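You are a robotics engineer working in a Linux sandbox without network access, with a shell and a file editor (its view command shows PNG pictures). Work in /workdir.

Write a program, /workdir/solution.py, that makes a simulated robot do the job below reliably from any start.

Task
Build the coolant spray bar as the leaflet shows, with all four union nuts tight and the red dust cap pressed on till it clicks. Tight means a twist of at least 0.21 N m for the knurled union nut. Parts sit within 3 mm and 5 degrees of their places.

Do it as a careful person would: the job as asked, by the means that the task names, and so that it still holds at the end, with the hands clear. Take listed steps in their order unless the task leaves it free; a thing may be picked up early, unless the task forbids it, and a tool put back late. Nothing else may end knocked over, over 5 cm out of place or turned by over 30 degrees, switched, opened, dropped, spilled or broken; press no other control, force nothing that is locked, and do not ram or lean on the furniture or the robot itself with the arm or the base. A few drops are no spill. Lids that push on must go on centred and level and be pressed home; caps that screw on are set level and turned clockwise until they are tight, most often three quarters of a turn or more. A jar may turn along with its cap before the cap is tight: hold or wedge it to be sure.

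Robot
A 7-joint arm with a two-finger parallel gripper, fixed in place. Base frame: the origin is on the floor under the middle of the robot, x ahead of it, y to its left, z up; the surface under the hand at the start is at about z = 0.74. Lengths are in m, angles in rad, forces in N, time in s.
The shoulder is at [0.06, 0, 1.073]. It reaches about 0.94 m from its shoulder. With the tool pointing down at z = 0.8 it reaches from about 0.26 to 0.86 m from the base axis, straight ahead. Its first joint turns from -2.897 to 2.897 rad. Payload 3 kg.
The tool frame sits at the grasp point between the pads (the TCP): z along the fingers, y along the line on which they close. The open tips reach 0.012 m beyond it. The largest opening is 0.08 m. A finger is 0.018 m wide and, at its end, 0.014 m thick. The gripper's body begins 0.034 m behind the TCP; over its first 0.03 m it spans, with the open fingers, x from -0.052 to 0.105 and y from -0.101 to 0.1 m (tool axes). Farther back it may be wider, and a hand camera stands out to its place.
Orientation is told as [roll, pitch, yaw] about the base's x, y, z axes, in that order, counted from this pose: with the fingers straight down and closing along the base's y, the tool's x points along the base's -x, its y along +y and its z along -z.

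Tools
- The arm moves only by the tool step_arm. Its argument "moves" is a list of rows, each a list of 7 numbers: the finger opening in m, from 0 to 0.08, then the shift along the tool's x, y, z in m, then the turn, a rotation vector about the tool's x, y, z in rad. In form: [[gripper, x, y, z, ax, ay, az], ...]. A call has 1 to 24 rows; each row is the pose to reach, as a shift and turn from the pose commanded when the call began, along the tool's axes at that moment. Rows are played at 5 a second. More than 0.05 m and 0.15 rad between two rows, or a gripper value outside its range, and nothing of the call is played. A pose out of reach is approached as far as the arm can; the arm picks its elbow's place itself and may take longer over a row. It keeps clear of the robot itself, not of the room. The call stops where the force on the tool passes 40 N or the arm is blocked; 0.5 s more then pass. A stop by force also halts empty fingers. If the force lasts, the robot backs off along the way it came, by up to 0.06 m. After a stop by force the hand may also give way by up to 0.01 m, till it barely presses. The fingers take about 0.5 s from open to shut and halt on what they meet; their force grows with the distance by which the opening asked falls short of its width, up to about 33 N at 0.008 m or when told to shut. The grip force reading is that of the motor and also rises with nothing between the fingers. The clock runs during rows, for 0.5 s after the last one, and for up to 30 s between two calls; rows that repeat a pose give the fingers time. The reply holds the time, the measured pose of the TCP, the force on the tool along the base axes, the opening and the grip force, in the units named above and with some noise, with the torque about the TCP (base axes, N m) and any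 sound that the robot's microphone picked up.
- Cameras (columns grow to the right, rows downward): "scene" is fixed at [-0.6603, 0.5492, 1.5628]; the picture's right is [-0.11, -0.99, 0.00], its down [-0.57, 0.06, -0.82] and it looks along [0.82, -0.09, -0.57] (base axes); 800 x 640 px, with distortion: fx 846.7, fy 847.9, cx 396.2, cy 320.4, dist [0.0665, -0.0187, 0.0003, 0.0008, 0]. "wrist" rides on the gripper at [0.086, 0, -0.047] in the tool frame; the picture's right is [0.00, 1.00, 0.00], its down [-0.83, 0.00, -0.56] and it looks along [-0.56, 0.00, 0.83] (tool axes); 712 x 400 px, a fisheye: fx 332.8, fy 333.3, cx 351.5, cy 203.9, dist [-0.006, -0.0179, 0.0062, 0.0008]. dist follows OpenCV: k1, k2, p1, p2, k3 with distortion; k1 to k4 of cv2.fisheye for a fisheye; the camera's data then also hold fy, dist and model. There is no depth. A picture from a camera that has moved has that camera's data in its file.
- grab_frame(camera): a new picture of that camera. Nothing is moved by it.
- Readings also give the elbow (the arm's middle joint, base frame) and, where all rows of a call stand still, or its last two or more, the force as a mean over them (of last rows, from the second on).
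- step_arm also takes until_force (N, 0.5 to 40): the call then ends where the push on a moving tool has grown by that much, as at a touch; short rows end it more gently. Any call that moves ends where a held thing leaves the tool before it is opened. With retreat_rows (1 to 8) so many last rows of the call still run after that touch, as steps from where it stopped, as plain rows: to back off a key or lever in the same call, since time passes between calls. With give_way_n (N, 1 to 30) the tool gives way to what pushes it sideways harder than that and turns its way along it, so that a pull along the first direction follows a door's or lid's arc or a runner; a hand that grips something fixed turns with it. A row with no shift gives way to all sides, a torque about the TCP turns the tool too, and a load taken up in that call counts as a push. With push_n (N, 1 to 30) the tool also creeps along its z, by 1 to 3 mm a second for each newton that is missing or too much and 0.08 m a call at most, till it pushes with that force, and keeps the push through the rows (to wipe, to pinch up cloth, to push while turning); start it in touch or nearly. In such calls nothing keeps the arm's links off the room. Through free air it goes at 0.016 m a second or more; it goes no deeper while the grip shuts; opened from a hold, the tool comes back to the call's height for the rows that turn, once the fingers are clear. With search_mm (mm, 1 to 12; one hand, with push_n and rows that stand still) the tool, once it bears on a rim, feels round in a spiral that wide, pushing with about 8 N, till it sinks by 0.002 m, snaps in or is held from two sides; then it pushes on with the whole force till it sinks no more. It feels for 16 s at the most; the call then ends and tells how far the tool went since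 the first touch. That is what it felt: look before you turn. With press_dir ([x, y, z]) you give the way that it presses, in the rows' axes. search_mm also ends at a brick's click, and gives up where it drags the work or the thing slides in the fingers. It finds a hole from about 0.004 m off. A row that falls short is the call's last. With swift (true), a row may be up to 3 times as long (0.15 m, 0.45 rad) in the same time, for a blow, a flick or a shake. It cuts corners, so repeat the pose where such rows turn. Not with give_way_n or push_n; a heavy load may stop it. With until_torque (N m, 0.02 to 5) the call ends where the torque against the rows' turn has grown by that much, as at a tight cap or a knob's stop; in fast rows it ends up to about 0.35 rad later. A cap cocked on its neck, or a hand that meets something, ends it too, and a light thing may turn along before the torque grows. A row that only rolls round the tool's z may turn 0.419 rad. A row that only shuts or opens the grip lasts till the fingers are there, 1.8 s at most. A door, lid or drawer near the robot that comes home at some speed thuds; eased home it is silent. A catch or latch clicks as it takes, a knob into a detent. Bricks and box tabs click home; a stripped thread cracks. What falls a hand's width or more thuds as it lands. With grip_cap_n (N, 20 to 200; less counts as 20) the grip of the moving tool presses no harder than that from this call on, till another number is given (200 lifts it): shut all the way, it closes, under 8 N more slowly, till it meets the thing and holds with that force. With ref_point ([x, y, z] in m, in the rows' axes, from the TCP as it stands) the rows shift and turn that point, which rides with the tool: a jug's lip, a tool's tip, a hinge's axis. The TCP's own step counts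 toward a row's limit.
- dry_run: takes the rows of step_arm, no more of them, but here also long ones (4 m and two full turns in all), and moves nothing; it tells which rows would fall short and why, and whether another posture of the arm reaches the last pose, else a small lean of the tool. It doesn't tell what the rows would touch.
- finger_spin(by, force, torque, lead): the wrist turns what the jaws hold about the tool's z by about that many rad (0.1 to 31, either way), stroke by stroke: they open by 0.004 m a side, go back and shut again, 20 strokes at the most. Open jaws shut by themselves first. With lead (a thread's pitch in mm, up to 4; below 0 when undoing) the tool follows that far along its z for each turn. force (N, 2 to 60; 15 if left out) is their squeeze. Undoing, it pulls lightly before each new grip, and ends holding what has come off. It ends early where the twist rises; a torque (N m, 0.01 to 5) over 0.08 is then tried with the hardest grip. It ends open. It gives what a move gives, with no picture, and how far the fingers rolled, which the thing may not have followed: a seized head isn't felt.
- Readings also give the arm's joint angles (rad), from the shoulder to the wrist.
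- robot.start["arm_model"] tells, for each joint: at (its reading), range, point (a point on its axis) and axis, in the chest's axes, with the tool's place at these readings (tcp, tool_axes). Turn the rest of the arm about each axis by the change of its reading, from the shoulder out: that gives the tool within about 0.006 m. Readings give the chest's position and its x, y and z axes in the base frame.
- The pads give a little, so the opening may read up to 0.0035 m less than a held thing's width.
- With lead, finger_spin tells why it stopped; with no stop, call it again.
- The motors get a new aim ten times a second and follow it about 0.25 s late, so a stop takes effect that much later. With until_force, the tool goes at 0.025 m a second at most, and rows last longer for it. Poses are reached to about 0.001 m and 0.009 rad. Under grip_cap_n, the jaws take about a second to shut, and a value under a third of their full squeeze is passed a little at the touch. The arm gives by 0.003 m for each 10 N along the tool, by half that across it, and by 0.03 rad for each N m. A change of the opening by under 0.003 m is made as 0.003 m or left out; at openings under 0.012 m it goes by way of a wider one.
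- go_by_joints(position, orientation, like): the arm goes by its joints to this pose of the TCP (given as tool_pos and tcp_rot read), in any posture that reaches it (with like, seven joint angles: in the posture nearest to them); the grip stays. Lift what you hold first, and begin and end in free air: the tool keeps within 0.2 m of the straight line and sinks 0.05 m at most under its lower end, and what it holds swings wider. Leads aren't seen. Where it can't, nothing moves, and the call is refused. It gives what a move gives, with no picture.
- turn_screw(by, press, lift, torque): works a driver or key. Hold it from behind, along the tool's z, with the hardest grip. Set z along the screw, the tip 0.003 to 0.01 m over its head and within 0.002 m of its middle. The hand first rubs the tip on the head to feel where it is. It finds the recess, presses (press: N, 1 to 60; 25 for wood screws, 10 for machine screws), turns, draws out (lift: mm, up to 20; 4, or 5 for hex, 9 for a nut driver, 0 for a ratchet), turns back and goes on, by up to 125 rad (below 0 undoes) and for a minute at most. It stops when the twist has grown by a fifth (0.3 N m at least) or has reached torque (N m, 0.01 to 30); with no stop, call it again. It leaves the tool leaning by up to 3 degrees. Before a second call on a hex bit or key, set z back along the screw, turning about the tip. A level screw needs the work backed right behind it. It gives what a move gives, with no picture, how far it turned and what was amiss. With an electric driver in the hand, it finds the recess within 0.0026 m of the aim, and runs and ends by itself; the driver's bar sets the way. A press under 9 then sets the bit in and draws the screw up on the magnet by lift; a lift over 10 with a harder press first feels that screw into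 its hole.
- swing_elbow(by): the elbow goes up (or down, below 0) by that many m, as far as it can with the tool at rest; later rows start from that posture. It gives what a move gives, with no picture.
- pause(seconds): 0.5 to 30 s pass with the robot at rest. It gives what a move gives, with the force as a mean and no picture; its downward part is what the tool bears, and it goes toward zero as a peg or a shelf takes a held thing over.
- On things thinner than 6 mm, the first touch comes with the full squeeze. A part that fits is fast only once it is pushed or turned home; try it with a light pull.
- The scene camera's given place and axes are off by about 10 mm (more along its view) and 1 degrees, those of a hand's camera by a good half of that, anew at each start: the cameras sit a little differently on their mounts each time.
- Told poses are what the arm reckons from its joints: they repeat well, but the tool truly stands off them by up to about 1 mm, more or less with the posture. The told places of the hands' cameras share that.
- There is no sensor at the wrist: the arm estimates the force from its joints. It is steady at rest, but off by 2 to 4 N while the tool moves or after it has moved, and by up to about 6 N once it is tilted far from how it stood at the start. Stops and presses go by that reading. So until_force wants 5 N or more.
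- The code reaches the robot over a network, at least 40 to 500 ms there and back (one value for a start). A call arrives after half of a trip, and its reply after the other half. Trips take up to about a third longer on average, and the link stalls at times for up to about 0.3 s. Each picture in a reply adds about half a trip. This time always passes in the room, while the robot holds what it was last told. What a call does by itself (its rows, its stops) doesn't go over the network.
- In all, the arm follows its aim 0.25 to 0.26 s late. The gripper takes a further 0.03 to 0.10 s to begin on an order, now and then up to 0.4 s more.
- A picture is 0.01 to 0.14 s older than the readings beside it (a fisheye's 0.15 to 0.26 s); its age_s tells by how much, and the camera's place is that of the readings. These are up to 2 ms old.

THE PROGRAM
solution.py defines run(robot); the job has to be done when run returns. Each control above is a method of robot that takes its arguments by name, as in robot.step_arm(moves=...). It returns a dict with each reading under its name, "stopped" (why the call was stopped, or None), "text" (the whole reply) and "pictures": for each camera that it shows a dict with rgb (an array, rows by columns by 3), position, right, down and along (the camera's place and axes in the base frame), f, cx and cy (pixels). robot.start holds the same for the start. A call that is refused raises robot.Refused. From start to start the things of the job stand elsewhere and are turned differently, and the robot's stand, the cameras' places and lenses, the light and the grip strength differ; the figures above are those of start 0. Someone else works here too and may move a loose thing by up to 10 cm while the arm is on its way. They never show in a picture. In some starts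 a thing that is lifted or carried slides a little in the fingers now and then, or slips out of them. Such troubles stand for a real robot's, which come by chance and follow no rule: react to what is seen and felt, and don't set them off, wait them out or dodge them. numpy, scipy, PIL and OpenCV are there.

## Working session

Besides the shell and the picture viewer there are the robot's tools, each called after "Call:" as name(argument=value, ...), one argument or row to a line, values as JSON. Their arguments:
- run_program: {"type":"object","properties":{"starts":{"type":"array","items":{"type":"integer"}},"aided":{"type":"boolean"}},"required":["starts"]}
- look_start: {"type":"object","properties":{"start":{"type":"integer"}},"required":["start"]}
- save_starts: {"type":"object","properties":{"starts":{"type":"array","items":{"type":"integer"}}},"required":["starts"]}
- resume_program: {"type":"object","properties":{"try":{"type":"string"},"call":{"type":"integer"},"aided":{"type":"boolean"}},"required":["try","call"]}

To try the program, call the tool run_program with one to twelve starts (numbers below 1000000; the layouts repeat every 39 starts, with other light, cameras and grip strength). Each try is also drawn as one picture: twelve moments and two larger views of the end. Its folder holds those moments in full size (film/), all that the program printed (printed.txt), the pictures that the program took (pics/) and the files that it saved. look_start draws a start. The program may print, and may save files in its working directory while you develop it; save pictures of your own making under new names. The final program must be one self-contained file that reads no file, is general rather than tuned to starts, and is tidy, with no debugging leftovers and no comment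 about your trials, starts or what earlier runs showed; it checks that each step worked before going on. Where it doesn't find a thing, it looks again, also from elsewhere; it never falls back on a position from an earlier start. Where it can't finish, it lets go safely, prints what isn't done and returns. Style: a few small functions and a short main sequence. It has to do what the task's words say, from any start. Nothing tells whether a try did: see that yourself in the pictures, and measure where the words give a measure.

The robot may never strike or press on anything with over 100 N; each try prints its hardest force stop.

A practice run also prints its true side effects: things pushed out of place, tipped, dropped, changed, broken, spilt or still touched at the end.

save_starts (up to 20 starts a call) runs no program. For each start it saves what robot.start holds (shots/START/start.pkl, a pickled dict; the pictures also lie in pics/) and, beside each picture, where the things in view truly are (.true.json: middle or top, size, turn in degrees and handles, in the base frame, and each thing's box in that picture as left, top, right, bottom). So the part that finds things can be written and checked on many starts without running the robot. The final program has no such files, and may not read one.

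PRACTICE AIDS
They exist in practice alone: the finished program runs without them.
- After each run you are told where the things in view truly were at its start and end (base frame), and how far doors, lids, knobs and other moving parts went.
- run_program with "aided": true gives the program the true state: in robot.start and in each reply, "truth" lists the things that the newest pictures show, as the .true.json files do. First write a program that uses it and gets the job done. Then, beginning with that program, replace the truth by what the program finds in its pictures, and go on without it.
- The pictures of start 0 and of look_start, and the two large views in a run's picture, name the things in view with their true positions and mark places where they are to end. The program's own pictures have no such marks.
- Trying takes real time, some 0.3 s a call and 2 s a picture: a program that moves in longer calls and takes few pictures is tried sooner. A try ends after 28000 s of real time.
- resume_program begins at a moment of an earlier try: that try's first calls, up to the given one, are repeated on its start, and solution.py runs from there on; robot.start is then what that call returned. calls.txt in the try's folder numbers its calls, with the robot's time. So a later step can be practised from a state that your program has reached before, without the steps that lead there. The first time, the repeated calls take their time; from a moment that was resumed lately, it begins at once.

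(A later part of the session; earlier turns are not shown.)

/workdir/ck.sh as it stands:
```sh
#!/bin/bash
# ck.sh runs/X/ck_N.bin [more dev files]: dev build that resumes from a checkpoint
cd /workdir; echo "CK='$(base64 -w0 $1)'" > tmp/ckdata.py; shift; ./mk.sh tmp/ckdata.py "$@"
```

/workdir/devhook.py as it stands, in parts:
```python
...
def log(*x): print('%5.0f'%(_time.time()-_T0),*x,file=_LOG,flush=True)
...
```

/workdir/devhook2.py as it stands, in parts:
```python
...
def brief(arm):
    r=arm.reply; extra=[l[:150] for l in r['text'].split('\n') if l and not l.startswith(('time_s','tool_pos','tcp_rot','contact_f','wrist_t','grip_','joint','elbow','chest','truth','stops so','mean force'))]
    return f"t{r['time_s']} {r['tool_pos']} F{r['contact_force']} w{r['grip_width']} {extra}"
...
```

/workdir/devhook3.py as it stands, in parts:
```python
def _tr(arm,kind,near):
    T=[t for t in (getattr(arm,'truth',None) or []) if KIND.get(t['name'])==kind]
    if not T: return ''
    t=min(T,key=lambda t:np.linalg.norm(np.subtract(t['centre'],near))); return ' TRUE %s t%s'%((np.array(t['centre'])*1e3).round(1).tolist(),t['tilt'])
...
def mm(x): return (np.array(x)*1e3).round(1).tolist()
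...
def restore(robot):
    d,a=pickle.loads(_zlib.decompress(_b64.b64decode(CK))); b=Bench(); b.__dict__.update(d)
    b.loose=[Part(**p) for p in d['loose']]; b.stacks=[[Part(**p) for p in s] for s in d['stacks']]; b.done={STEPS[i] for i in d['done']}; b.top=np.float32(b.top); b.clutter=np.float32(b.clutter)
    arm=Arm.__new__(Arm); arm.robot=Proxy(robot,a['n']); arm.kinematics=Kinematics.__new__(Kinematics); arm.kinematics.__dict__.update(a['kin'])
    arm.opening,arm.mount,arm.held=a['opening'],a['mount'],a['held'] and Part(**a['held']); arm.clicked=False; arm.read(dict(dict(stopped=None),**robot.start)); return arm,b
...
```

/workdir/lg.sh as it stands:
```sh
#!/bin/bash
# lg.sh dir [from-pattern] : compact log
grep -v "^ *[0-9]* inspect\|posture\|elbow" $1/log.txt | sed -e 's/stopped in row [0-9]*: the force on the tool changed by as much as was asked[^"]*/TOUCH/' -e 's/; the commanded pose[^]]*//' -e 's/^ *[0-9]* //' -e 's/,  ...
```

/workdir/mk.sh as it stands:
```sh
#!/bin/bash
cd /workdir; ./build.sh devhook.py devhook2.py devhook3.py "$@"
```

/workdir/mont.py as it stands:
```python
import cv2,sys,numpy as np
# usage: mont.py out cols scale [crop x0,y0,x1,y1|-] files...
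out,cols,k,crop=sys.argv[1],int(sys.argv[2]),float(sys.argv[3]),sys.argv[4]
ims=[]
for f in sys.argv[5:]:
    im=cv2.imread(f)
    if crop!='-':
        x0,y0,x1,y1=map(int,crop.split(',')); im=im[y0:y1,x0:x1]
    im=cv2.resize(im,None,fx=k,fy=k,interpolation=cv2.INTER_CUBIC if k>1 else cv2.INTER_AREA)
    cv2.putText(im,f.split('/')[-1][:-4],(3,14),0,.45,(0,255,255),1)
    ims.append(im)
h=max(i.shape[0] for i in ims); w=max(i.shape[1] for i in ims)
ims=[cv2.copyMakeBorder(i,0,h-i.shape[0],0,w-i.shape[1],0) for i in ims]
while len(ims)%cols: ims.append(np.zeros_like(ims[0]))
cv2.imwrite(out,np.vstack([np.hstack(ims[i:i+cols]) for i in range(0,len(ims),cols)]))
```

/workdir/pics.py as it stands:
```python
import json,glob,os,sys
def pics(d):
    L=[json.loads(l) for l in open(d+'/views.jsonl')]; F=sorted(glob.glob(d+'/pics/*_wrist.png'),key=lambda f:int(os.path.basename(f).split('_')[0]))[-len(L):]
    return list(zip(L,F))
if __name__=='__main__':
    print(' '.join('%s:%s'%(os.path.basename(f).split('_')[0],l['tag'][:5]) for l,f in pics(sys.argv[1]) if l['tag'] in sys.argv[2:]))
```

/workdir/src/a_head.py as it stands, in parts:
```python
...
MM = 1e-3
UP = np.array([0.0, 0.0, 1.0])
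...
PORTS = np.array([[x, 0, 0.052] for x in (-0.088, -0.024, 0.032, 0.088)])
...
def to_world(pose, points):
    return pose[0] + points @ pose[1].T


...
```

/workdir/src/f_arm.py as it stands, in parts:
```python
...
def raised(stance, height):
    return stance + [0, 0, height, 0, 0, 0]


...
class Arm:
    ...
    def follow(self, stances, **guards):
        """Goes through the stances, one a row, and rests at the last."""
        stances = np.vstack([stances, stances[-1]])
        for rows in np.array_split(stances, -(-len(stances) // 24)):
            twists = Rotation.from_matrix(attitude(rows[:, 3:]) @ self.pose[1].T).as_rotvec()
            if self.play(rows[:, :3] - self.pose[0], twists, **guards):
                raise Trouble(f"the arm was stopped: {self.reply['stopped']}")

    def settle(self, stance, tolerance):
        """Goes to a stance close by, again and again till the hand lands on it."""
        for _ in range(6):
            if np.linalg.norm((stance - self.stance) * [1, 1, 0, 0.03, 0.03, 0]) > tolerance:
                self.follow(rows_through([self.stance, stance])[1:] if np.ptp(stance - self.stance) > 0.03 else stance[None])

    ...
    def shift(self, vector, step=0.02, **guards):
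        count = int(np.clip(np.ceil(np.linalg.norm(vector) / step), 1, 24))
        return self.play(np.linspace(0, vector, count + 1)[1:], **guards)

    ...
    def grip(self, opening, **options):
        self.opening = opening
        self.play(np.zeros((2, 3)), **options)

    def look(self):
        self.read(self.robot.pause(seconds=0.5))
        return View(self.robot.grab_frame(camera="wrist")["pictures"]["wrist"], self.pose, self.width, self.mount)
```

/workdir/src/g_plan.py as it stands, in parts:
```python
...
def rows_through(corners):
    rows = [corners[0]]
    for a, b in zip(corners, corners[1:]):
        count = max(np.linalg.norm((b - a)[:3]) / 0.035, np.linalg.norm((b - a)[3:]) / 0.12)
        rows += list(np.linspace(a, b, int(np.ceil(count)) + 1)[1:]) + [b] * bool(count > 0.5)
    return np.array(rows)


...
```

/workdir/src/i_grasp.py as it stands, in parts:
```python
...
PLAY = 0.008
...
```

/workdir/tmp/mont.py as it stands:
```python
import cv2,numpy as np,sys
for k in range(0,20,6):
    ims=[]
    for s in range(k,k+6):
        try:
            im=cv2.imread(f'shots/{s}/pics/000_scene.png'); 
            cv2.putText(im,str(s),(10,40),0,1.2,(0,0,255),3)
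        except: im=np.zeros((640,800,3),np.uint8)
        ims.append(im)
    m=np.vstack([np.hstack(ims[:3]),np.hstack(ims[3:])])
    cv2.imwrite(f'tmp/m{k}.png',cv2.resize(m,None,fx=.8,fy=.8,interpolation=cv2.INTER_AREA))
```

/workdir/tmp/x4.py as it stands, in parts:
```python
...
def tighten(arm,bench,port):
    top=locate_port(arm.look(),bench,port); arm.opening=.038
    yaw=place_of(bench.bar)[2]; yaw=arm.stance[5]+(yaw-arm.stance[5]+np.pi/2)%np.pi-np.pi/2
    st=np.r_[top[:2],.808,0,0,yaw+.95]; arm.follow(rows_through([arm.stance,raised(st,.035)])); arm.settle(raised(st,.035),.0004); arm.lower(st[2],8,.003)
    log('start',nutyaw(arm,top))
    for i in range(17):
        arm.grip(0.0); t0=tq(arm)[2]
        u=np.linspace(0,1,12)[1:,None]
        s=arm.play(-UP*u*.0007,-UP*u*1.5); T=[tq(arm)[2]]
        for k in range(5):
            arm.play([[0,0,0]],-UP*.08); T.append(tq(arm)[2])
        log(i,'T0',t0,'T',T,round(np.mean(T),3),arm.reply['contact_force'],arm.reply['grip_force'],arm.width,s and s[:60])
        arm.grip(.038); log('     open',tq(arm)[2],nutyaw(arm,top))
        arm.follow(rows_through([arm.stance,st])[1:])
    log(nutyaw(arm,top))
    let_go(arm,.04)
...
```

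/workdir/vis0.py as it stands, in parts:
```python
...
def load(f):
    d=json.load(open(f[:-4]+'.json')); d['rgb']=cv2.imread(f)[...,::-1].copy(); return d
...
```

```bash
cd /workdir; W=170 ./lg.sh runs/023_start2 "place','jet',1" | grep -v "port \[\|lower\|refit" | head -100
```

```text
CK 362 ('place','jet',1)
PICK jet [321.4,731.6,766.0] t0 f0.69 -> jet [590.6,440.4,808.4] t0 f0.00 hold [0.0,0.0,19.5] 0 pitch [0. 0.] t 577.3
  picked [-0.3,0.0,19.2] t591.0 [0.3213,0.7313,0.7934] F[0.9,1.1,-2.1] w0.0112 []
INSERT 591.0
  inhand [-0.4,0.1,19.0] 0.2 f0.27 [591.6,441.5,827.7]  TRUE [592.0,442.0,828.0] t0
  aim [590.6,440.1,815.5] [ 0.   0.2 89.9]
  > t604.5 [0.5903,0.4403,0.8162] F[0.3,-0.1,-2.2] w0.0112 ["TOUCH"]
IS_SEATED 607.0
  seated jet  [-0.2,0.2,0.1] f0.63  TRUE [591.0,440.0,810.0] t0
CK 384 ('place','jet',2)
PICK jet [406.2,646.7,766.0] t0 f0.70 -> jet [549.1,402.8,808.4] t0 f0.00 hold [0.0,0.0,19.5] 0 pitch [ 0. -0.] t 608.1
  picked [0.4,-0.0,18.9] t623.0 [0.4058,0.6468,0.7928] F[0.8,0.7,-1.6] w0.0112 []
INSERT 623.0
  > t625.9 [0.5278,0.4411,0.834] F[0.0,0.2,-1.0] w0.0 ['the held thing left the tool]
  ! travel [0.5278,0.4411,0.834,-0.005,0.0,1.576] [0.5491,0.4028,0.8339,0.0,-0.0,1.5708] 0.0
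  ! insert Trouble('the arm was stopped: the held thing left the tool
BACK_OFF 625.9
  done back_off None
REVIEW 627.7
IS_SEATED 627.7
  seated strainer  [-0.2,0.0,-0.2] f0.55  TRUE [549.0,403.0,790.0] t0
  done review None
CK 398 ('place','jet',2)
search
PICK jet [512.2,480.2,752.0] t0 f0.59 -> jet [549.1,402.8,808.4] t0 f0.00 hold [0.0,0.0,19.5] 0 pitch [ 0. -0.] t 688.6
  picked [0.2,0.0,19.4] t702.2 [0.5116,0.48,0.7793] F[-0.8,1.9,-2.0] w0.0112 []
INSERT 702.2
  inhand [0.3,0.1,19.5] -0.0 f0.28 [549.3,402.8,826.3]  TRUE [549.0,403.0,827.0] t0
  aim [549.0,403.0,815.9] [  0.   -0.  134.6]
IS_SEATED 711.7
  seated jet  [-0.2,0.0,0.4] f0.63  TRUE [549.0,403.0,810.0] t0
CK 454 ('place','jet',3)
PICK jet [404.0,469.3,752.0] t0 f0.59 -> jet [507.6,365.2,808.4] t0 f0.00 hold [0.0,0.0,19.5] 0 pitch [ 0. -0.] t 712.8
  picked [-0.2,0.0,19.6] t726.6 [0.4043,0.4692,0.7792] F[1.5,0.6,0.4] w0.0112 []
INSERT 726.6
  inhand [-0.2,0.0,19.5] 0.1 f0.29 [508.1,365.0,825.9]  TRUE [508.0,365.0,826.0] t1
  aim [507.5,365.4,815.7] [  0.    0.1 135.1]
IS_SEATED 736.3
  seated jet  [-0.1,0.1,0.5] f0.60  TRUE [508.0,366.0,810.0] t0
CK 472 ('place','nut',0)
IS_SEATED 737.4
  seated tail  [-0.0,0.5,0.4] f0.57  TRUE [639.0,484.0,819.0] t0
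PICK nut [656.5,243.7,769.5] t0 f0.65 -> nut [638.0,483.3,800.4] t0 f0.00 hold [0.0,0.0,21.0] 0 pitch [0. 0.] t 741.8
  picked [0.1,0.0,20.9] t754.1 [0.6569,0.2438,0.7989] F[1.1,1.9,-3.0] w0.029 []
INSERT 754.1
  > t756.1 [0.6456,0.3844,0.8563] F[0.8,1.9,0.0] w0.0 ['the held thing left the tool]
  ! travel [0.6456,0.3844,0.8563,0.003,0.002,2.356] [0.638,0.4833,0.8744,0.0,0.0,2.3562] 0.0
  ! insert Trouble('the arm was stopped: the held thing left the tool
BACK_OFF 756.1
  done back_off None
REVIEW 757.3
IS_SEATED 757.3
  seated tail  [-0.0,0.6,0.5] f0.62  TRUE [639.0,484.0,819.0] t0
  done review None
CK 488 ('place','nut',0)
IS_SEATED 761.0
  seated tail  [-0.0,0.6,0.5] f0.60  TRUE [639.0,484.0,819.0] t0
search
PICK nut [598.5,179.6,769.5] t0 f0.56 -> nut [638.0,483.3,800.4] t0 f0.00 hold [0.0,0.0,21.0] 0 pitch [0. 0.] t 819.8
  picked [-0.1,0.0,21.1] t831.7 [0.5987,0.1793,0.799] F[2.3,-0.4,-1.0] w0.029 []
INSERT 831.7
  inhand [-0.9,0.1,22.6] 0.4 f0.62 [636.8,483.5,863.6]  TRUE [638.0,483.0,865.0] t0
  seated tail  [-0.3,0.5,0.0] f0.54  TRUE [639.0,484.0,819.0] t0
  aim [638.6,483.6,811.5] [  0.    0.4 135. ]
  > t848.7 [0.6381,0.4835,0.8117] F[0.3,0.7,0.4] w0.029 ["TOUCH"]
IS_SEATED 851.2
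  seated nut  [-0.3,0.3,-0.1] f0.53  TRUE [639.0,484.0,801.0] t0
CK 552 ('place','nut',1)
IS_SEATED 852.3
  seated jet  [-0.0,-0.1,0.5] f0.63  TRUE [591.0,441.0,810.0] t0
PICK nut [700.6,105.6,769.5] t0 f0.57 -> nut [590.6,440.4,800.4] t0 f0.00 hold [0.0,0.0,21.0] 0 pitch [0. 0.] t 853.5
  picked [0.1,0.0,20.6] t867.4 [0.7014,0.1051,0.7987] F[0.6,-0.6,-0.8] w0.029 []
INSERT 867.4
  inhand [-1.6,0.1,21.8] 0.5 f0.62 [590.2,441.3,846.2]  TRUE [591.0,440.0,847.0] t0
  seated jet  [-0.3,0.3,0.0] f0.53  TRUE [591.0,441.0,810.0] t0
  aim [590.8,439.4,810.7] [  0.    0.5 105.3]
  > t880.5 [0.5908,0.4394,0.8109] F[-0.1,-0.3,-0.7] w0.029 ["TOUCH"]
IS_SEATED 883.2
  seated nut  [-0.2,0.4,-0.1] f0.55  TRUE [591.0,440.0,801.0] t0
CK 574 ('place','nut',2)
IS_SEATED 884.2
  seated jet  [-0.2,0.0,0.4] f0.62  TRUE [549.0,403.0,810.0] t0
PICK nut [840.8,93.5,755.0] t90 f0.53 -> nut [724.0,88.0,773.0] t90 f0.00 hold [11.0,0.0,3.0] -90 pitch [0. 0.] t 885.4
  picked [10.9,-0.0,3.1] t907.9 [0.84,0.0953,0.7778] F[0.5,0.5,-1.1] w0.029 []
PUT_DOWN 907.9
  inhand [10.7,0.3,3.2] -90.2 f0.46 [724.3,88.1,822.5]  TRUE [725.0,89.0,822.0] t90
  done put_down None
PICK nut [724.9,88.1,773.0] t90 f0.49 -> nut [549.1,402.8,800.4] t0 f0.00 hold [15.5,0.0,18.5] -46 pitch [ 44. -46.] t 933.3
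  picked [15.6,0.0,18.2] t950.4 [0.7254,0.1009,0.7949] F[-2.0,0.1,-0.4] w0.0294 []
INSERT 950.4
  inhand [16.1,0.2,19.9] -44.6 f0.58 [550.1,403.6,844.6]  TRUE [550.0,404.0,846.0] t1
  seated jet  [-0.5,0.3,0.0] f0.50  TRUE [549.0,403.0,810.0] t0
  aim [550.5,401.5,814.2] [  0.  -44.6 134.6]
  inhand [16.1,0.2,19.9] -44.9 f0.54 [548.4,403.3,839.7]  TRUE [549.0,404.0,840.0] t0
  seated jet  [-0.2,0.1,0.0] f0.49  TRUE [549.0,403.0,810.0] t0
  aim [550.7,400.9,814.4] [  0.  -44.9 134.5]
  > t972.3 [0.5511,0.4007,0.8148] F[3.9,-1.3,-1.6] w0.029 ["TOUCH"]
IS_SEATED 974.8
  seated nut  [-0.4,0.3,0.4] f0.55  TRUE [549.0,403.0,801.0] t0
CK 633 ('place','nut',3)
```

```bash
cd /workdir; grep -A40 "CK 633" runs/023_start2/log.txt | sed -e 's/, /,/g' -e 's/^ *[0-9]* //' | cut -c1-200 | head -40; python3 - <<'E'
import json
T=json.load(open('/workdir/shots/2/pics/000_scene.true.json'))['things']
for t in T: print(t['name'],t['centre'],t.get('tilt'))
E
```

```text
CK 633 ('place','nut',3)
IS_SEATED 975.9
  port [-0.3,-0.1,0.1]
  seated jet  [0.0,0.1,0.7] f0.53  TRUE [508.0,365.0,810.0] t0
  done is_seated True
  ! place Trouble('there is no nut that can be taken')
BACK_OFF 977.1
  done back_off None
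REVIEW 982.3
IS_SEATED 982.3
  port [-0.3,0.1,-0.2]
  seated jet  [-0.0,0.2,0.6] f0.63  TRUE [508.0,365.0,810.0] t0
  done is_seated True
  done review None
CK 639 ('place','nut',3)
IS_SEATED 985.5
  port [-0.2,0.1,-0.2]
  seated jet  [-0.0,0.2,0.5] f0.62  TRUE [508.0,365.0,810.0] t0
  done is_seated True
search
  elbow [ 0.46 -0.42  0.56  2.5   0.26  1.02 -0.2 ] [ 0.7  -0.38  0.33  2.51  0.14  1.   -0.11] [ 0.2 -0.2 -0.1] 1.2
  elbow [ 0.9  -0.41  0.47  2.51  0.22  1.01 -0.18] [ 1.25 -0.37  0.13  2.52  0.06  0.99 -0.05] [ 0.3 -0.1 -0.1] 1.2
inspect [0.628 0.316] ['nut [627.3,313.8,755.0] t90 f0.43']
  ! place Trouble('there is no nut that can be taken')
BACK_OFF 1045.4
  done back_off None
end 1053.6
spray bar body [0.573, 0.424, 0.766] 0
white check valve [0.48, 0.558, 0.751] 0
steel hose tail [0.19, 0.657, 0.761] 0
blue strainer [0.392, 0.548, 0.756] 0
brass spray jet [0.407, 0.647, 0.767] 0
blue strainer [0.237, 0.576, 0.751] 0
brass spray jet [0.404, 0.47, 0.752] 0
blue strainer [0.284, 0.511, 0.751] 180
brass spray jet [0.322, 0.732, 0.767] 0
knurled union nut [0.599, 0.179, 0.769] 0
knurled union nut [0.841, 0.093, 0.755] 90
knurled union nut [0.699, 0.335, 0.769] 0
knurled union nut [0.701, 0.105, 0.769] 0
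red dust cap [0.787, 0.145, 0.767] 0
black parts board [0.711, 0.193, 0.749] 0
```

```bash
cd /workdir; awk '$2>1015 && $2<1036' runs/023_start13/calls.txt; python3 pics.py runs/023_start13 aim is_seated | tr ' ' '\n' | tail -24 | tr '\n' ' '; python3 - <<'E'
import json,glob,collections
D=collections.defaultdict(collections.Counter)
for f in glob.glob('/workdir/shots/*/pics/000_scene.true.json'):
    for t in json.load(open(f))['things']:
        if t['size'][0]<.05: D[t['name']][(tuple(t['size']),t.get('tilt'),tuple(t.get('foot_top_z',[])),t['centre'][2])]+=1
for k,v in D.items():
    print(k)
    for a,n in v.most_common(7): print('   ',a,n)
E
```

```text
588 1015.6 s step_arm
589 1016.8 s step_arm
590 1018.2 s step_arm
591 1021.6 s step_arm
592 1024.8 s step_arm
593 1026.2 s swing_elbow
594 1027.3 s pause
595 1027.4 s grab_frame
596 1030.2 s step_arm
597 1031.2 s step_arm
598 1032.8 s step_arm
599 1033.9 s pause
600 1034.0 s grab_frame
450:aim 458:aim 466:aim 473:is_se 486:aim 498:is_se 510:aim 521:is_se 533:aim 545:is_se 565:is_se 577:aim 583:is_se 596:aim 605:is_se 650:aim 655:is_se 658:is_se 662:is_se 665:is_se 669:is_se 673:is_se 676:is_se 734:is_se white check valve
    ((0.018, 0.018, 0.022), 0, (0.74, 0.762), 0.751) 27
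    ((0.018, 0.018, 0.022), 0, (0.745, 0.767), 0.756) 7
    ((0.018, 0.018, 0.022), 76, (0.733, 0.763), 0.748) 4
    ((0.018, 0.018, 0.022), 76, (0.735, 0.761), 0.748) 1
steel hose tail
    ((0.018, 0.018, 0.043), 0, (0.754, 0.797), 0.776) 18
    ((0.018, 0.018, 0.043), 0, (0.74, 0.783), 0.761) 14
    ((0.018, 0.018, 0.043), 96, (0.733, 0.762), 0.747) 6
    ((0.018, 0.018, 0.043), 96, (0.735, 0.76), 0.747) 1
blue strainer
    ((0.018, 0.018, 0.022), 0, (0.74, 0.762), 0.751) 73
    ((0.018, 0.018, 0.022), 0, (0.745, 0.767), 0.756) 20
    ((0.018, 0.018, 0.022), 76, (0.735, 0.761), 0.748) 11
    ((0.018, 0.018, 0.022), 76, (0.733, 0.763), 0.748) 10
    ((0.018, 0.018, 0.022), 180, (0.74, 0.762), 0.751) 2
    ((0.018, 0.018, 0.022), 76, (0.734, 0.763), 0.748) 1
brass spray jet
    ((0.018, 0.018, 0.024), 0, (0.754, 0.779), 0.767) 51
    ((0.018, 0.018, 0.024), 0, (0.74, 0.764), 0.752) 47
    ((0.018, 0.018, 0.024), 102, (0.733, 0.762), 0.747) 9
    ((0.018, 0.018, 0.024), 102, (0.735, 0.76), 0.747) 8
    ((0.018, 0.018, 0.024), 102, (0.733, 0.762), 0.748) 2
knurled union nut
    ((0.03, 0.03, 0.023), 0, (0.758, 0.781), 0.769) 107
    ((0.03, 0.03, 0.023), 0, (0.74, 0.763), 0.751) 24
    ((0.03, 0.03, 0.023), 180, (0.74, 0.763), 0.751) 9
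    ((0.03, 0.03, 0.023), 90, (0.735, 0.775), 0.755) 6
    ((0.03, 0.03, 0.023), 90, (0.738, 0.772), 0.755) 4
    ((0.03, 0.03, 0.023), 90, (0.734, 0.776), 0.755) 2
    ((0.03, 0.03, 0.023), 90, (0.739, 0.771), 0.755) 2
red dust cap
    ((0.017, 0.017, 0.018), 0, (0.758, 0.776), 0.767) 25
    ((0.017, 0.017, 0.018), 0, (0.74, 0.758), 0.749) 9
    ((0.017, 0.017, 0.018), 90, (0.737, 0.76), 0.748) 2
    ((0.017, 0.017, 0.018), 90, (0.738, 0.759), 0.748) 2
    ((0.017, 0.017, 0.018), 180, (0.74, 0.759), 0.749) 1
```

```bash
cd /workdir; cat > tmp/x6.py <<'E'
def tj(arm,near):
    arm.look(); return _tr(arm,'jet',near)
def main(robot):
    arm,bench=restore(robot); arm.opening=0.0; arm.robot.n=596
    near=np.array([.634,.546,.81]); base=arm.stance.copy()
    log('start',brief(arm),tj(arm,near))
    for k in range(25):
        arm.grip(arm.width+PLAY); log(k,'open',brief(arm),tj(arm,near))
        arm.shift(UP*.035,.008); s=tj(arm,near); log(k,'lift',brief(arm),s)
        if not s.endswith((' t0',' t1',' t2')) or '810' not in s and '809' not in s: break
        arm.settle(raised(base,.035),.0005); arm.shift(-UP*(arm.stance[2]-base[2]-.0005*(k%3-1)),.004)
        arm.grip(0.0); log(k,'grip',brief(arm),tj(arm,near))
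E
./ck.sh runs/023_start13/ck_552.bin tmp/x6.py
```

```text
1651 solution.py
```

Call:
resume_program(
  try="runs/023_start13",
  call=596,
  aided=true,
)

```text
start 13: the program ran to its end; ended at 1037 s after 8 calls; force stops 0; side effects: none; picture: runs/024_start13/film.png
truly, at the start (base frame, m): spray bar body middle [0.561, 0.578, 0.766], turned 31.0 degrees; white check valve middle [0.208, 0.69, 0.748], turned -67.0 degrees; steel hose tail middle [0.236, 0.655, 0.761], turned 93.0 degrees; blue strainer middle [0.378, 0.537, 0.751], turned -103.0 degrees; brass spray jet middle [0.458, 0.587, 0.747], turned -116.0 degrees; blue strainer middle [0.265, 0.746, 0.756], turned 88.0 degrees; brass spray jet middle [0.449, 0.675, 0.767], turned -84.0 degrees; blue strainer middle [0.346, 0.564, 0.751], turned -84.0 degrees; brass spray jet middle [0.275, 0.622, 0.747], turned -176.0 degrees; knurled union nut middle [0.688, 0.399, 0.769], turned -22.0 degrees; knurled union nut middle [0.747, 0.342, 0.769], turned 122.0 degrees; knurled union nut middle [0.813, 0.462, 0.769], turned -31.0 degrees; knurled union nut middle [0.803, 0.295, 0.769], turned 23.0 degrees; red dust cap middle [0.853, 0.284, 0.767], turned 152.0 degrees
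truly, at the end (base frame, m): spray bar body middle [0.546, 0.536, 0.766], turned 7.0 degrees; white check valve middle [0.459, 0.525, 0.79], turned 161.0 degrees; steel hose tail middle [0.459, 0.525, 0.819], turned 79.0 degrees; blue strainer middle [0.522, 0.533, 0.79], turned -104.0 degrees; brass spray jet middle [0.633, 0.548, 0.812], turned -11.0 degrees; blue strainer middle [0.633, 0.547, 0.79], turned 84.0 degrees; brass spray jet middle [0.522, 0.533, 0.81], turned -100.0 degrees; blue strainer middle [0.578, 0.54, 0.79], turned -10.0 degrees; brass spray jet middle [0.578, 0.54, 0.81], turned -63.0 degrees; knurled union nut middle [0.688, 0.399, 0.769], turned -22.0 degrees; knurled union nut middle [0.747, 0.342, 0.769], turned 122.0 degrees; knurled union nut middle [0.803, 0.295, 0.769], turned 23.0 degrees; red dust cap middle [0.853, 0.284, 0.767], turned 152.0 degrees; spray bar leaflet middle [0.781, 0.707, 0.873], turned -45.0 degrees; black parts board middle [0.788, 0.317, 0.749], turned -68.0 degrees; black parts board middle [0.361, 0.715, 0.749], turned -45.0 degrees
```

```bash
cd /workdir; cat runs/024_start13/log.txt; ls runs/024_start13/pics; python3 mont.py tmp/c.png 3 2.2 240,80,470,330 $(ls runs/024_start13/pics/*_wrist.png | tail -3) runs/023_start13/pics/{650,655}_wrist.png
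```

```text
  766 start t1030.2 [0.6408, 0.5366, 0.82] F[0.6, 0.0, -0.4] w0.0106 []  TRUE [634.0, 546.0, 810.0] t4
  770 0 open t1032.5 [0.6407, 0.5364, 0.8196] F[1.1, -0.2, -1.7] w0.0186 []  TRUE [633.0, 548.0, 812.0] t31
  773 0 lift t1036.4 [0.6401, 0.5365, 0.8545] F[0.7, -0.1, -2.9] w0.0186 []  TRUE [633.0, 548.0, 812.0] t31
  773 end 1036.4
654_wrist.json
654_wrist.png
657_wrist.json
657_wrist.png
660_wrist.json
660_wrist.png
```

View /workdir/tmp/c.png

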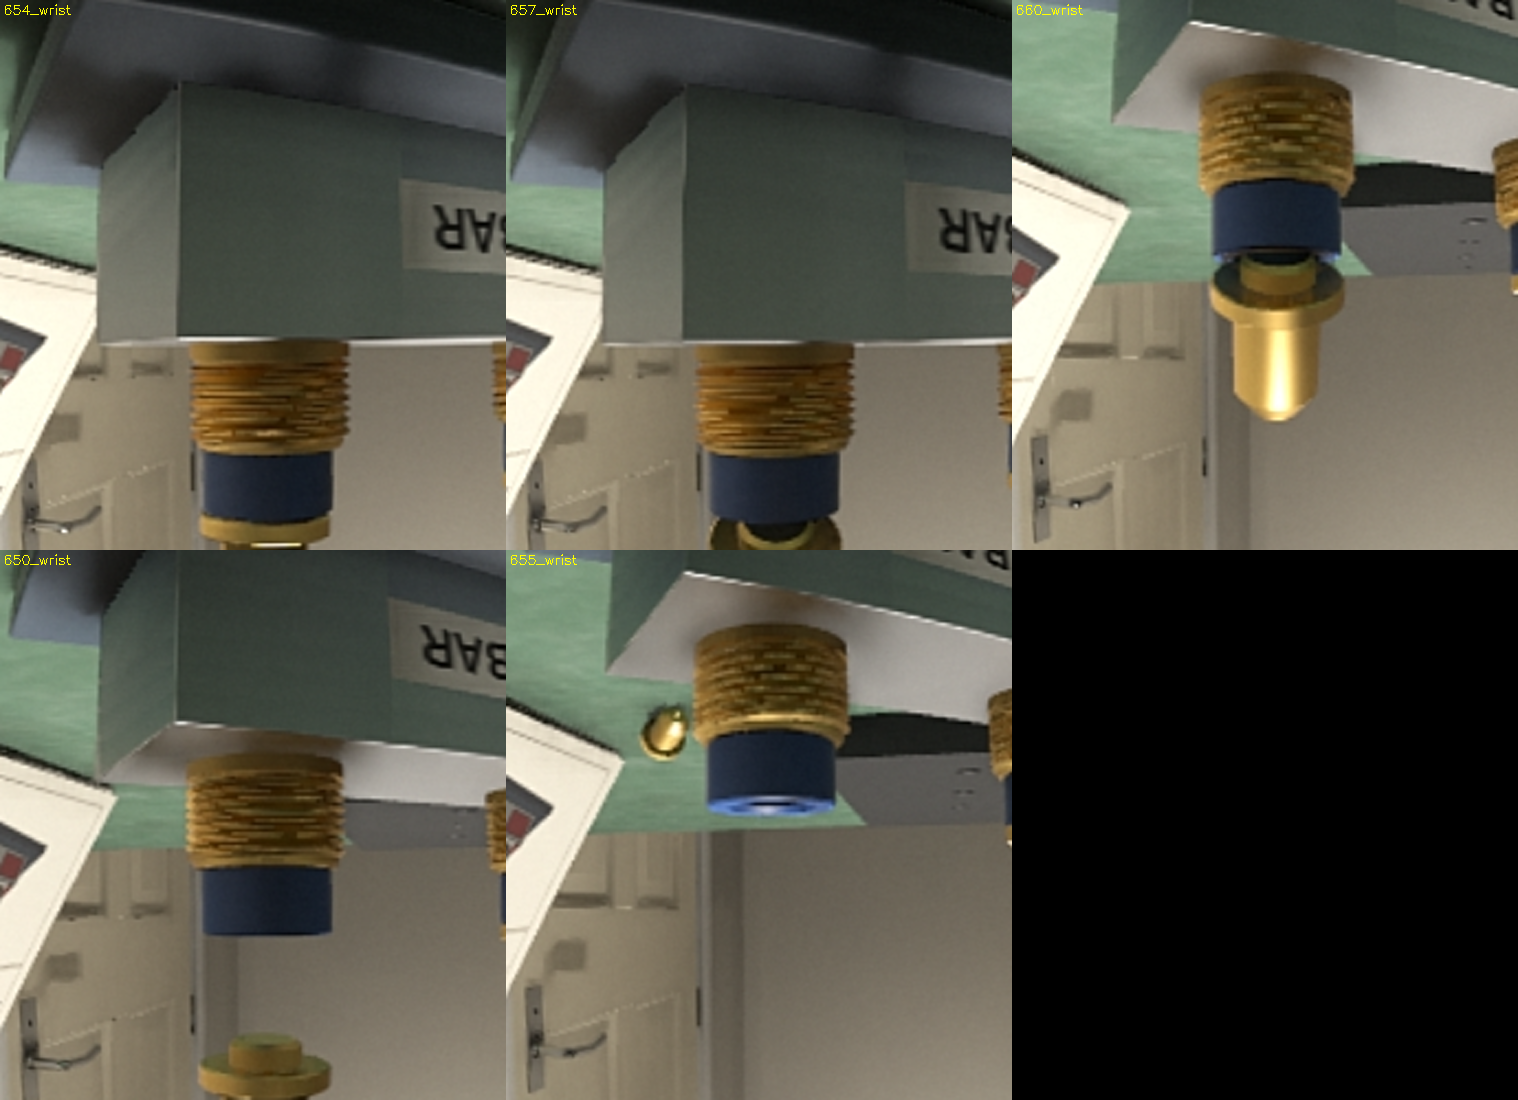

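```bash
cd /workdir; cat > tmp/x6.py <<'E'
def tj(arm):
    r=arm.robot.grab_frame(camera='wrist'); T=[t for t in r['truth'] if 'jet' in t['name']]
    if not T: return None
    t=min(T,key=lambda t:np.linalg.norm(np.subtract(t['centre'],[.634,.546,.81]))); return mm(t['centre']),t['tilt']
def main(robot):
    arm,bench=restore(robot); arm.opening=0.0; arm.robot.n=596
    base=arm.stance.copy(); log('start',brief(arm),tj(arm))
    arm.shift(UP*.002); log('up',brief(arm),tj(arm))
    arm.grip(arm.width+PLAY); log('open',tj(arm))
    for d in [1.5]*4+[1]*4+[.5]*4+[0]*4+[-.5]*4+[-1]*4+[-1.5]*4:
        s=tj(arm)
        if not s or s[1]>3: break
        arm.follow(base[None]); arm.grip(0.0); z=arm.stance[2]; s0=tj(arm)
        arm.shift(UP*.008,.004); arm.shift(UP*(z+d*MM-arm.stance[2]),.002); s1=tj(arm); b=brief(arm); dz=arm.stance[2]-z
        arm.grip(arm.width+PLAY); log(d,round(dz*1e3,1),s0,s1,tj(arm),b)
E
./ck.sh runs/023_start13/ck_552.bin tmp/x6.py
```

```text
1654 solution.py
```

Call:
resume_program(
  try="runs/023_start13",
  call=596,
  aided=true,
)

```text
start 13: the program ran to its end; ended at 1039 s after 15 calls; force stops 0; side effects: spraybar tip is still touched; picture: runs/025_start13/film.png
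truly, at the start (base frame, m): spray bar body middle [0.561, 0.578, 0.766], turned 31.0 degrees; white check valve middle [0.208, 0.69, 0.748], turned -67.0 degrees; steel hose tail middle [0.236, 0.655, 0.761], turned 93.0 degrees; blue strainer middle [0.378, 0.537, 0.751], turned -103.0 degrees; brass spray jet middle [0.458, 0.587, 0.747], turned -116.0 degrees; blue strainer middle [0.265, 0.746, 0.756], turned 88.0 degrees; brass spray jet middle [0.449, 0.675, 0.767], turned -84.0 degrees; blue strainer middle [0.346, 0.564, 0.751], turned -84.0 degrees; brass spray jet middle [0.275, 0.622, 0.747], turned -176.0 degrees; knurled union nut middle [0.688, 0.399, 0.769], turned -22.0 degrees; knurled union nut middle [0.747, 0.342, 0.769], turned 122.0 degrees; knurled union nut middle [0.813, 0.462, 0.769], turned -31.0 degrees; knurled union nut middle [0.803, 0.295, 0.769], turned 23.0 degrees; red dust cap middle [0.853, 0.284, 0.767], turned 152.0 degrees
truly, at the end (base frame, m): spray bar body middle [0.546, 0.536, 0.766], turned 7.0 degrees; white check valve middle [0.459, 0.525, 0.79], turned 161.0 degrees; steel hose tail middle [0.459, 0.525, 0.819], turned 79.0 degrees; blue strainer middle [0.522, 0.533, 0.79], turned -104.0 degrees; brass spray jet middle [0.637, 0.545, 0.811], turned 20.0 degrees; blue strainer middle [0.633, 0.547, 0.79], turned 63.0 degrees; brass spray jet middle [0.522, 0.533, 0.81], turned -100.0 degrees; blue strainer middle [0.578, 0.54, 0.79], turned -10.0 degrees; brass spray jet middle [0.578, 0.54, 0.81], turned -63.0 degrees; knurled union nut middle [0.688, 0.399, 0.769], turned -22.0 degrees; knurled union nut middle [0.747, 0.342, 0.769], turned 122.0 degrees; knurled union nut middle [0.803, 0.295, 0.769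], turned 23.0 degrees; red dust cap middle [0.853, 0.284, 0.767], turned 152.0 degrees; spray bar leaflet middle [0.781, 0.707, 0.873], turned -45.0 degrees; black parts board middle [0.788, 0.317, 0.749], turned -68.0 degrees; black parts board middle [0.361, 0.715, 0.749], turned -45.0 degrees
```

```bash
cd /workdir; cat runs/025_start13/log.txt | sed 's/, /,/g' | cut -c1-200
```

```text
    5 start t1030.2 [0.6408,0.5366,0.82] F[0.6,0.0,-0.4] w0.0106 [] ([634.0,547.0,810.0],4)
    8 up t1031.1 [0.6405,0.5368,0.8211] F[1.5,-0.2,-2.5] w0.0106 [] ([634.0,546.0,811.0],4)
   11 open ([633.0,547.0,810.0],0)
   22 1.5 2.3 ([634.0,547.0,810.0],2) ([634.0,547.0,812.0],2) ([637.0,545.0,811.0],62) t1037.5 [0.6409,0.5366,0.8224] F[0.9,0.4,-1.8] w0.0106 []
   23 end 1038.8
```

```bash
cd /workdir; ls runs/025_start13/pics/*png; python3 mont.py tmp/c.png 3 3.2 272,250,432,400 runs/023_start13/pics/650_wrist.png runs/025_start13/pics/*_wrist.png
```

```text
runs/025_start13/pics/654_wrist.png
runs/025_start13/pics/656_wrist.png
runs/025_start13/pics/658_wrist.png
runs/025_start13/pics/659_wrist.png
runs/025_start13/pics/662_wrist.png
runs/025_start13/pics/665_wrist.png
runs/025_start13/pics/667_wrist.png
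runs/025_start13/pics/668_wrist.png
```

View /workdir/tmp/c.png

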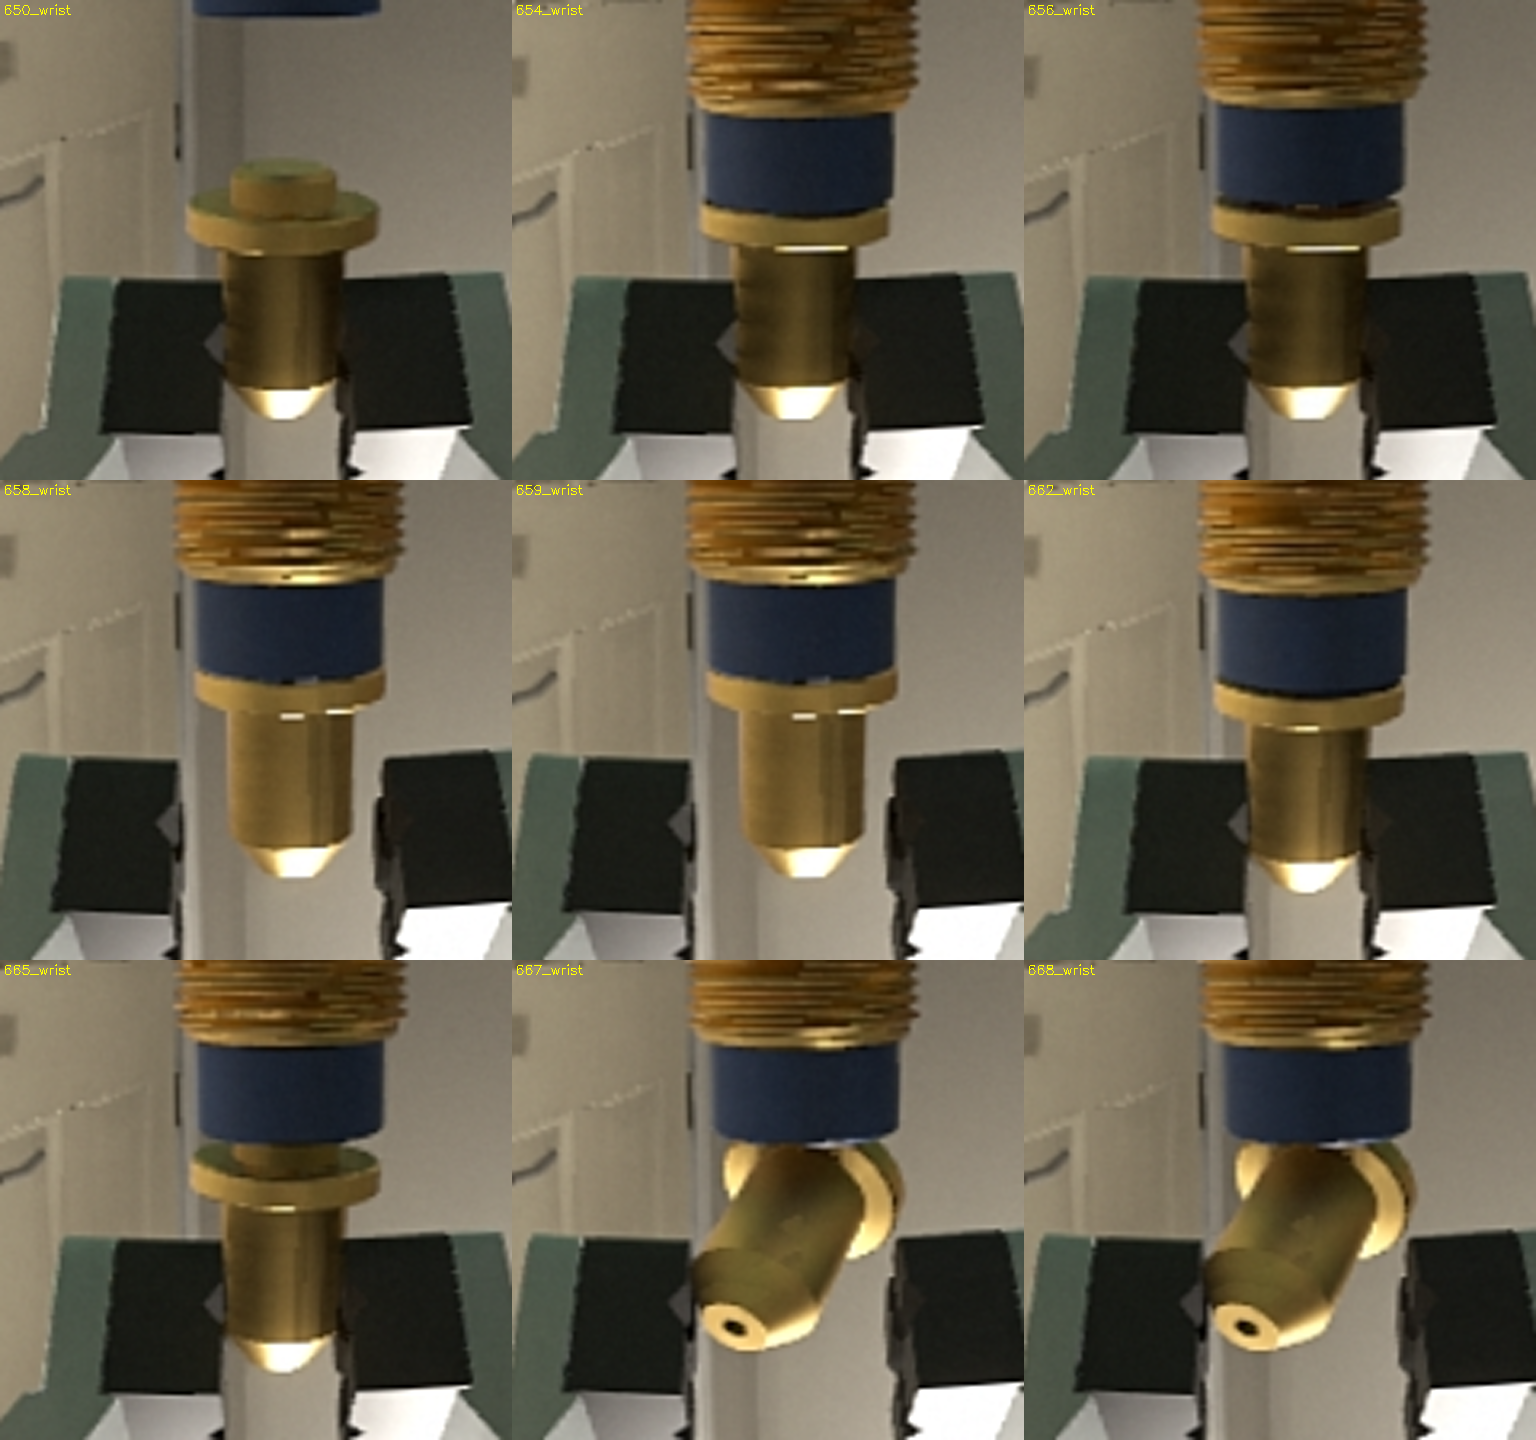

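```bash
cd /workdir; cat > tmp/x6.py <<'E'
def tj(arm):
    r=arm.robot.grab_frame(camera='wrist'); T=[t for t in r['truth'] if 'jet' in t['name']]
    if not T: return None
    t=min(T,key=lambda t:np.linalg.norm(np.subtract(t['centre'],[.634,.546,.81]))); return mm(t['centre']),t['tilt'],t['yaw']
def rel(arm,w):
    s=tj(arm); arm.grip(w); a=(arm.width,arm.reply['grip_force'],tj(arm)); arm.grip(.0186); log(w,s,a,tj(arm),arm.reply['time_s'])
def main(robot):
    arm,bench=restore(robot); arm.opening=0.0; arm.robot.n=596
    base=arm.stance.copy(); log('start',brief(arm),tj(arm))
    rel(arm,.012)
    for w in [.012]*10+[.0125]*6+[.011]*6+[.013]*6:
        s=tj(arm)
        if not s or s[1]>3: break
        arm.follow(base[None]); arm.grip(0.0); z=arm.stance[2]
        arm.shift(UP*.008,.004); arm.shift(UP*(z+.0015-arm.stance[2]),.002)
        rel(arm,w)
E
./ck.sh runs/023_start13/ck_552.bin tmp/x6.py
```

```text
1655 solution.py
```

Call:
resume_program(
  try="runs/023_start13",
  call=596,
  aided=true,
)

```text
start 13: the program ran to its end; ended at 1243 s after 286 calls; force stops 0; side effects: none; picture: runs/026_start13/film.png
truly, at the start (base frame, m): spray bar body middle [0.561, 0.578, 0.766], turned 31.0 degrees; white check valve middle [0.208, 0.69, 0.748], turned -67.0 degrees; steel hose tail middle [0.236, 0.655, 0.761], turned 93.0 degrees; blue strainer middle [0.378, 0.537, 0.751], turned -103.0 degrees; brass spray jet middle [0.458, 0.587, 0.747], turned -116.0 degrees; blue strainer middle [0.265, 0.746, 0.756], turned 88.0 degrees; brass spray jet middle [0.449, 0.675, 0.767], turned -84.0 degrees; blue strainer middle [0.346, 0.564, 0.751], turned -84.0 degrees; brass spray jet middle [0.275, 0.622, 0.747], turned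 -176.0 degrees; knurled union nut middle [0.688, 0.399, 0.769], turned -22.0 degrees; knurled union nut middle [0.747, 0.342, 0.769], turned 122.0 degrees; knurled union nut middle [0.813, 0.462, 0.769], turned -31.0 degrees; knurled union nut middle [0.803, 0.295, 0.769], turned 23.0 degrees; red dust cap middle [0.853, 0.284, 0.767], turned 152.0 degrees
truly, at the end (base frame, m): spray bar body middle [0.546, 0.536, 0.766], turned 7.0 degrees; white check valve middle [0.459, 0.525, 0.79], turned 161.0 degrees; steel hose tail middle [0.459, 0.525, 0.819], turned 79.0 degrees; blue strainer middle [0.522, 0.533, 0.79], turned -104.0 degrees; brass spray jet middle [0.623, 0.474, 0.748], turned 70.0 degrees; blue strainer middle [0.633, 0.547, 0.79], turned 89.0 degrees; brass spray jet middle [0.522, 0.533, 0.81], turned -100.0 degrees; blue strainer middle [0.578, 0.54, 0.79], turned -10.0 degrees; brass spray jet middle [0.578, 0.54, 0.81], turned -63.0 degrees; knurled union nut middle [0.688, 0.399, 0.769], turned -22.0 degrees; knurled union nut middle [0.747, 0.342, 0.769], turned 122.0 degrees; knurled union nut middle [0.803, 0.295, 0.769], turned 23.0 degrees; red dust cap middle [0.853, 0.284, 0.767], turned 152.0 degrees; spray bar leaflet middle [0.781, 0.707, 0.873], turned -45.0 degrees; black parts board middle [0.788, 0.317, 0.749], turned -68.0 degrees; black parts board middle [0.361, 0.715, 0.749], turned -45.0 degrees
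```

```bash
cd /workdir; cat runs/026_start13/log.txt | sed -e 's/, /,/g' -e 's/\.0\b//g' | cut -c1-200
```

```text
    4 start t1030.2 [0.6408,0.5366,0.82] F[0.6,0,-0.4] w0.0106 [] ([634,547,810],4,-28)
   12 0.012 ([634,547,810],4,-28) (0.0118,0.7,([632,550,813],17,-44)) ([578,540,810],0,-63) 1033.3
   21 0.012 ([578,540,810],0,-63) (0.012,0.1,([578,540,810],0,-63)) ([578,540,810],0,-63) 1040.9
   31 0.012 ([578,540,810],0,-63) (0.012,0.1,([578,540,810],0,-63)) ([578,540,810],0,-63) 1048.4
   40 0.012 ([578,540,810],0,-63) (0.012,0.2,([578,540,810],0,-63)) ([578,540,810],0,-63) 1055.6
   49 0.012 ([578,540,810],0,-63) (0.012,0.1,([578,540,810],0,-63)) ([578,540,810],0,-63) 1063.3
   58 0.012 ([578,540,810],0,-63) (0.012,0.1,([578,540,810],0,-63)) ([578,540,810],0,-63) 1070.7
   67 0.012 ([578,540,810],0,-63) (0.012,0,([578,540,810],0,-63)) ([578,540,810],0,-63) 1078
   77 0.012 ([578,540,810],0,-63) (0.012,0,([578,540,810],0,-63)) ([578,540,810],0,-63) 1085.8
   87 0.012 ([578,540,810],0,-63) (0.012,0,([578,540,810],0,-63)) ([578,540,810],0,-63) 1093.2
   96 0.012 ([578,540,810],0,-63) (0.012,0.1,([578,540,810],0,-63)) ([578,540,810],0,-63) 1100.7
  107 0.012 ([578,540,810],0,-63) (0.012,0,([578,540,810],0,-63)) ([578,540,810],0,-63) 1108.1
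  118 0.0125 ([578,540,810],0,-63) (0.012,0.1,([578,540,810],0,-63)) ([578,540,810],0,-63) 1115.6
  130 0.0125 ([578,540,810],0,-63) (0.012,0.1,([578,540,810],0,-63)) ([578,540,810],0,-63) 1123
  141 0.0125 ([578,540,810],0,-63) (0.012,0,([578,540,810],0,-63)) ([578,540,810],0,-63) 1130.5
  151 0.0125 ([578,540,810],0,-63) (0.012,0,([578,540,810],0,-63)) ([578,540,810],0,-63) 1137.9
  163 0.0125 ([578,540,810],0,-63) (0.012,0.1,([578,540,810],0,-63)) ([578,540,810],0,-63) 1145.4
  173 0.0125 ([578,540,810],0,-63) (0.012,0,([578,540,810],0,-63)) ([578,540,810],0,-63) 1153
  184 0.011 ([578,540,810],0,-63) (0.0109,0,([578,540,810],0,-63)) ([578,540,810],0,-63) 1160.3
  195 0.011 ([578,540,810],0,-63) (0.0109,0.1,([578,540,810],0,-63)) ([578,540,810],0,-63) 1167.7
  206 0.011 ([578,540,810],0,-63) (0.0109,0,([578,540,810],0,-63)) ([578,540,810],0,-63) 1175
  217 0.011 ([578,540,810],0,-63) (0.0109,0.1,([578,540,810],0,-63)) ([578,540,810],0,-63) 1182.5
  228 0.011 ([578,540,810],0,-63) (0.0109,0.1,([578,540,810],0,-63)) ([578,540,810],0,-63) 1190.2
  239 0.011 ([578,540,810],0,-63) (0.0109,0,([578,540,810],0,-63)) ([578,540,810],0,-63) 1197.6
  249 0.013 ([578,540,810],0,-63) (0.013,0.1,([578,540,810],0,-63)) ([578,540,810],0,-63) 1205
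  259 0.013 ([578,540,810],0,-63) (0.013,0,([578,540,810],0,-63)) ([578,540,810],0,-63) 1212.7
  271 0.013 ([578,540,810],0,-63) (0.013,0,([578,540,810],0,-63)) ([578,540,810],0,-63) 1220.3
  282 0.013 ([578,540,810],0,-63) (0.013,0,([578,540,810],0,-63)) ([578,540,810],0,-63) 1227.7
  292 0.013 ([578,540,810],0,-63) (0.013,0,([578,540,810],0,-63)) ([578,540,810],0,-63) 1235.1
  304 0.013 ([578,540,810],0,-63) (0.013,0.2,([578,540,810],0,-63)) ([578,540,810],0,-63) 1242.4
  304 end 1242.4
```

```bash
cd /workdir; cat > tmp/x6.py <<'E'
def tj(arm,near,name='jet'):
    r=arm.robot.grab_frame(camera='wrist'); T=[t for t in r['truth'] if name in t['name'] and np.linalg.norm(np.subtract(t['centre'],near)[:2])<.02]
    return T and (mm(T[0]['centre']),T[0]['tilt'],T[0]['yaw'])
def main(robot):
    arm,bench=restore(robot); arm.opening=0.0; arm.robot.n=596
    base=arm.stance.copy(); arm.shift(UP*.0015); arm.grip(.0186)
    for port in (3,2,1):
        near=to_world(bench.bar,PORTS[port]); st=base.copy(); st[:3]+=near-to_world(bench.bar,PORTS[3])
        arm.follow(rows_through([arm.stance,raised(arm.stance,.04),raised(st,.04)])); arm.settle(raised(st,.04),.0004); arm.shift(-UP*(arm.stance[2]-st[2]),.008)
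        for k in range(20):
            s=tj(arm,near)
            if not s or s[1]>3: break
            arm.grip(0.0); a=tj(arm,near); w=arm.width; arm.grip(.0186); log(port,k,s,a,w,arm.reply['grip_force'])
        log('last',tj(arm,near))
E
./ck.sh runs/023_start13/ck_552.bin tmp/x6.py
```

```text
1653 solution.py
```

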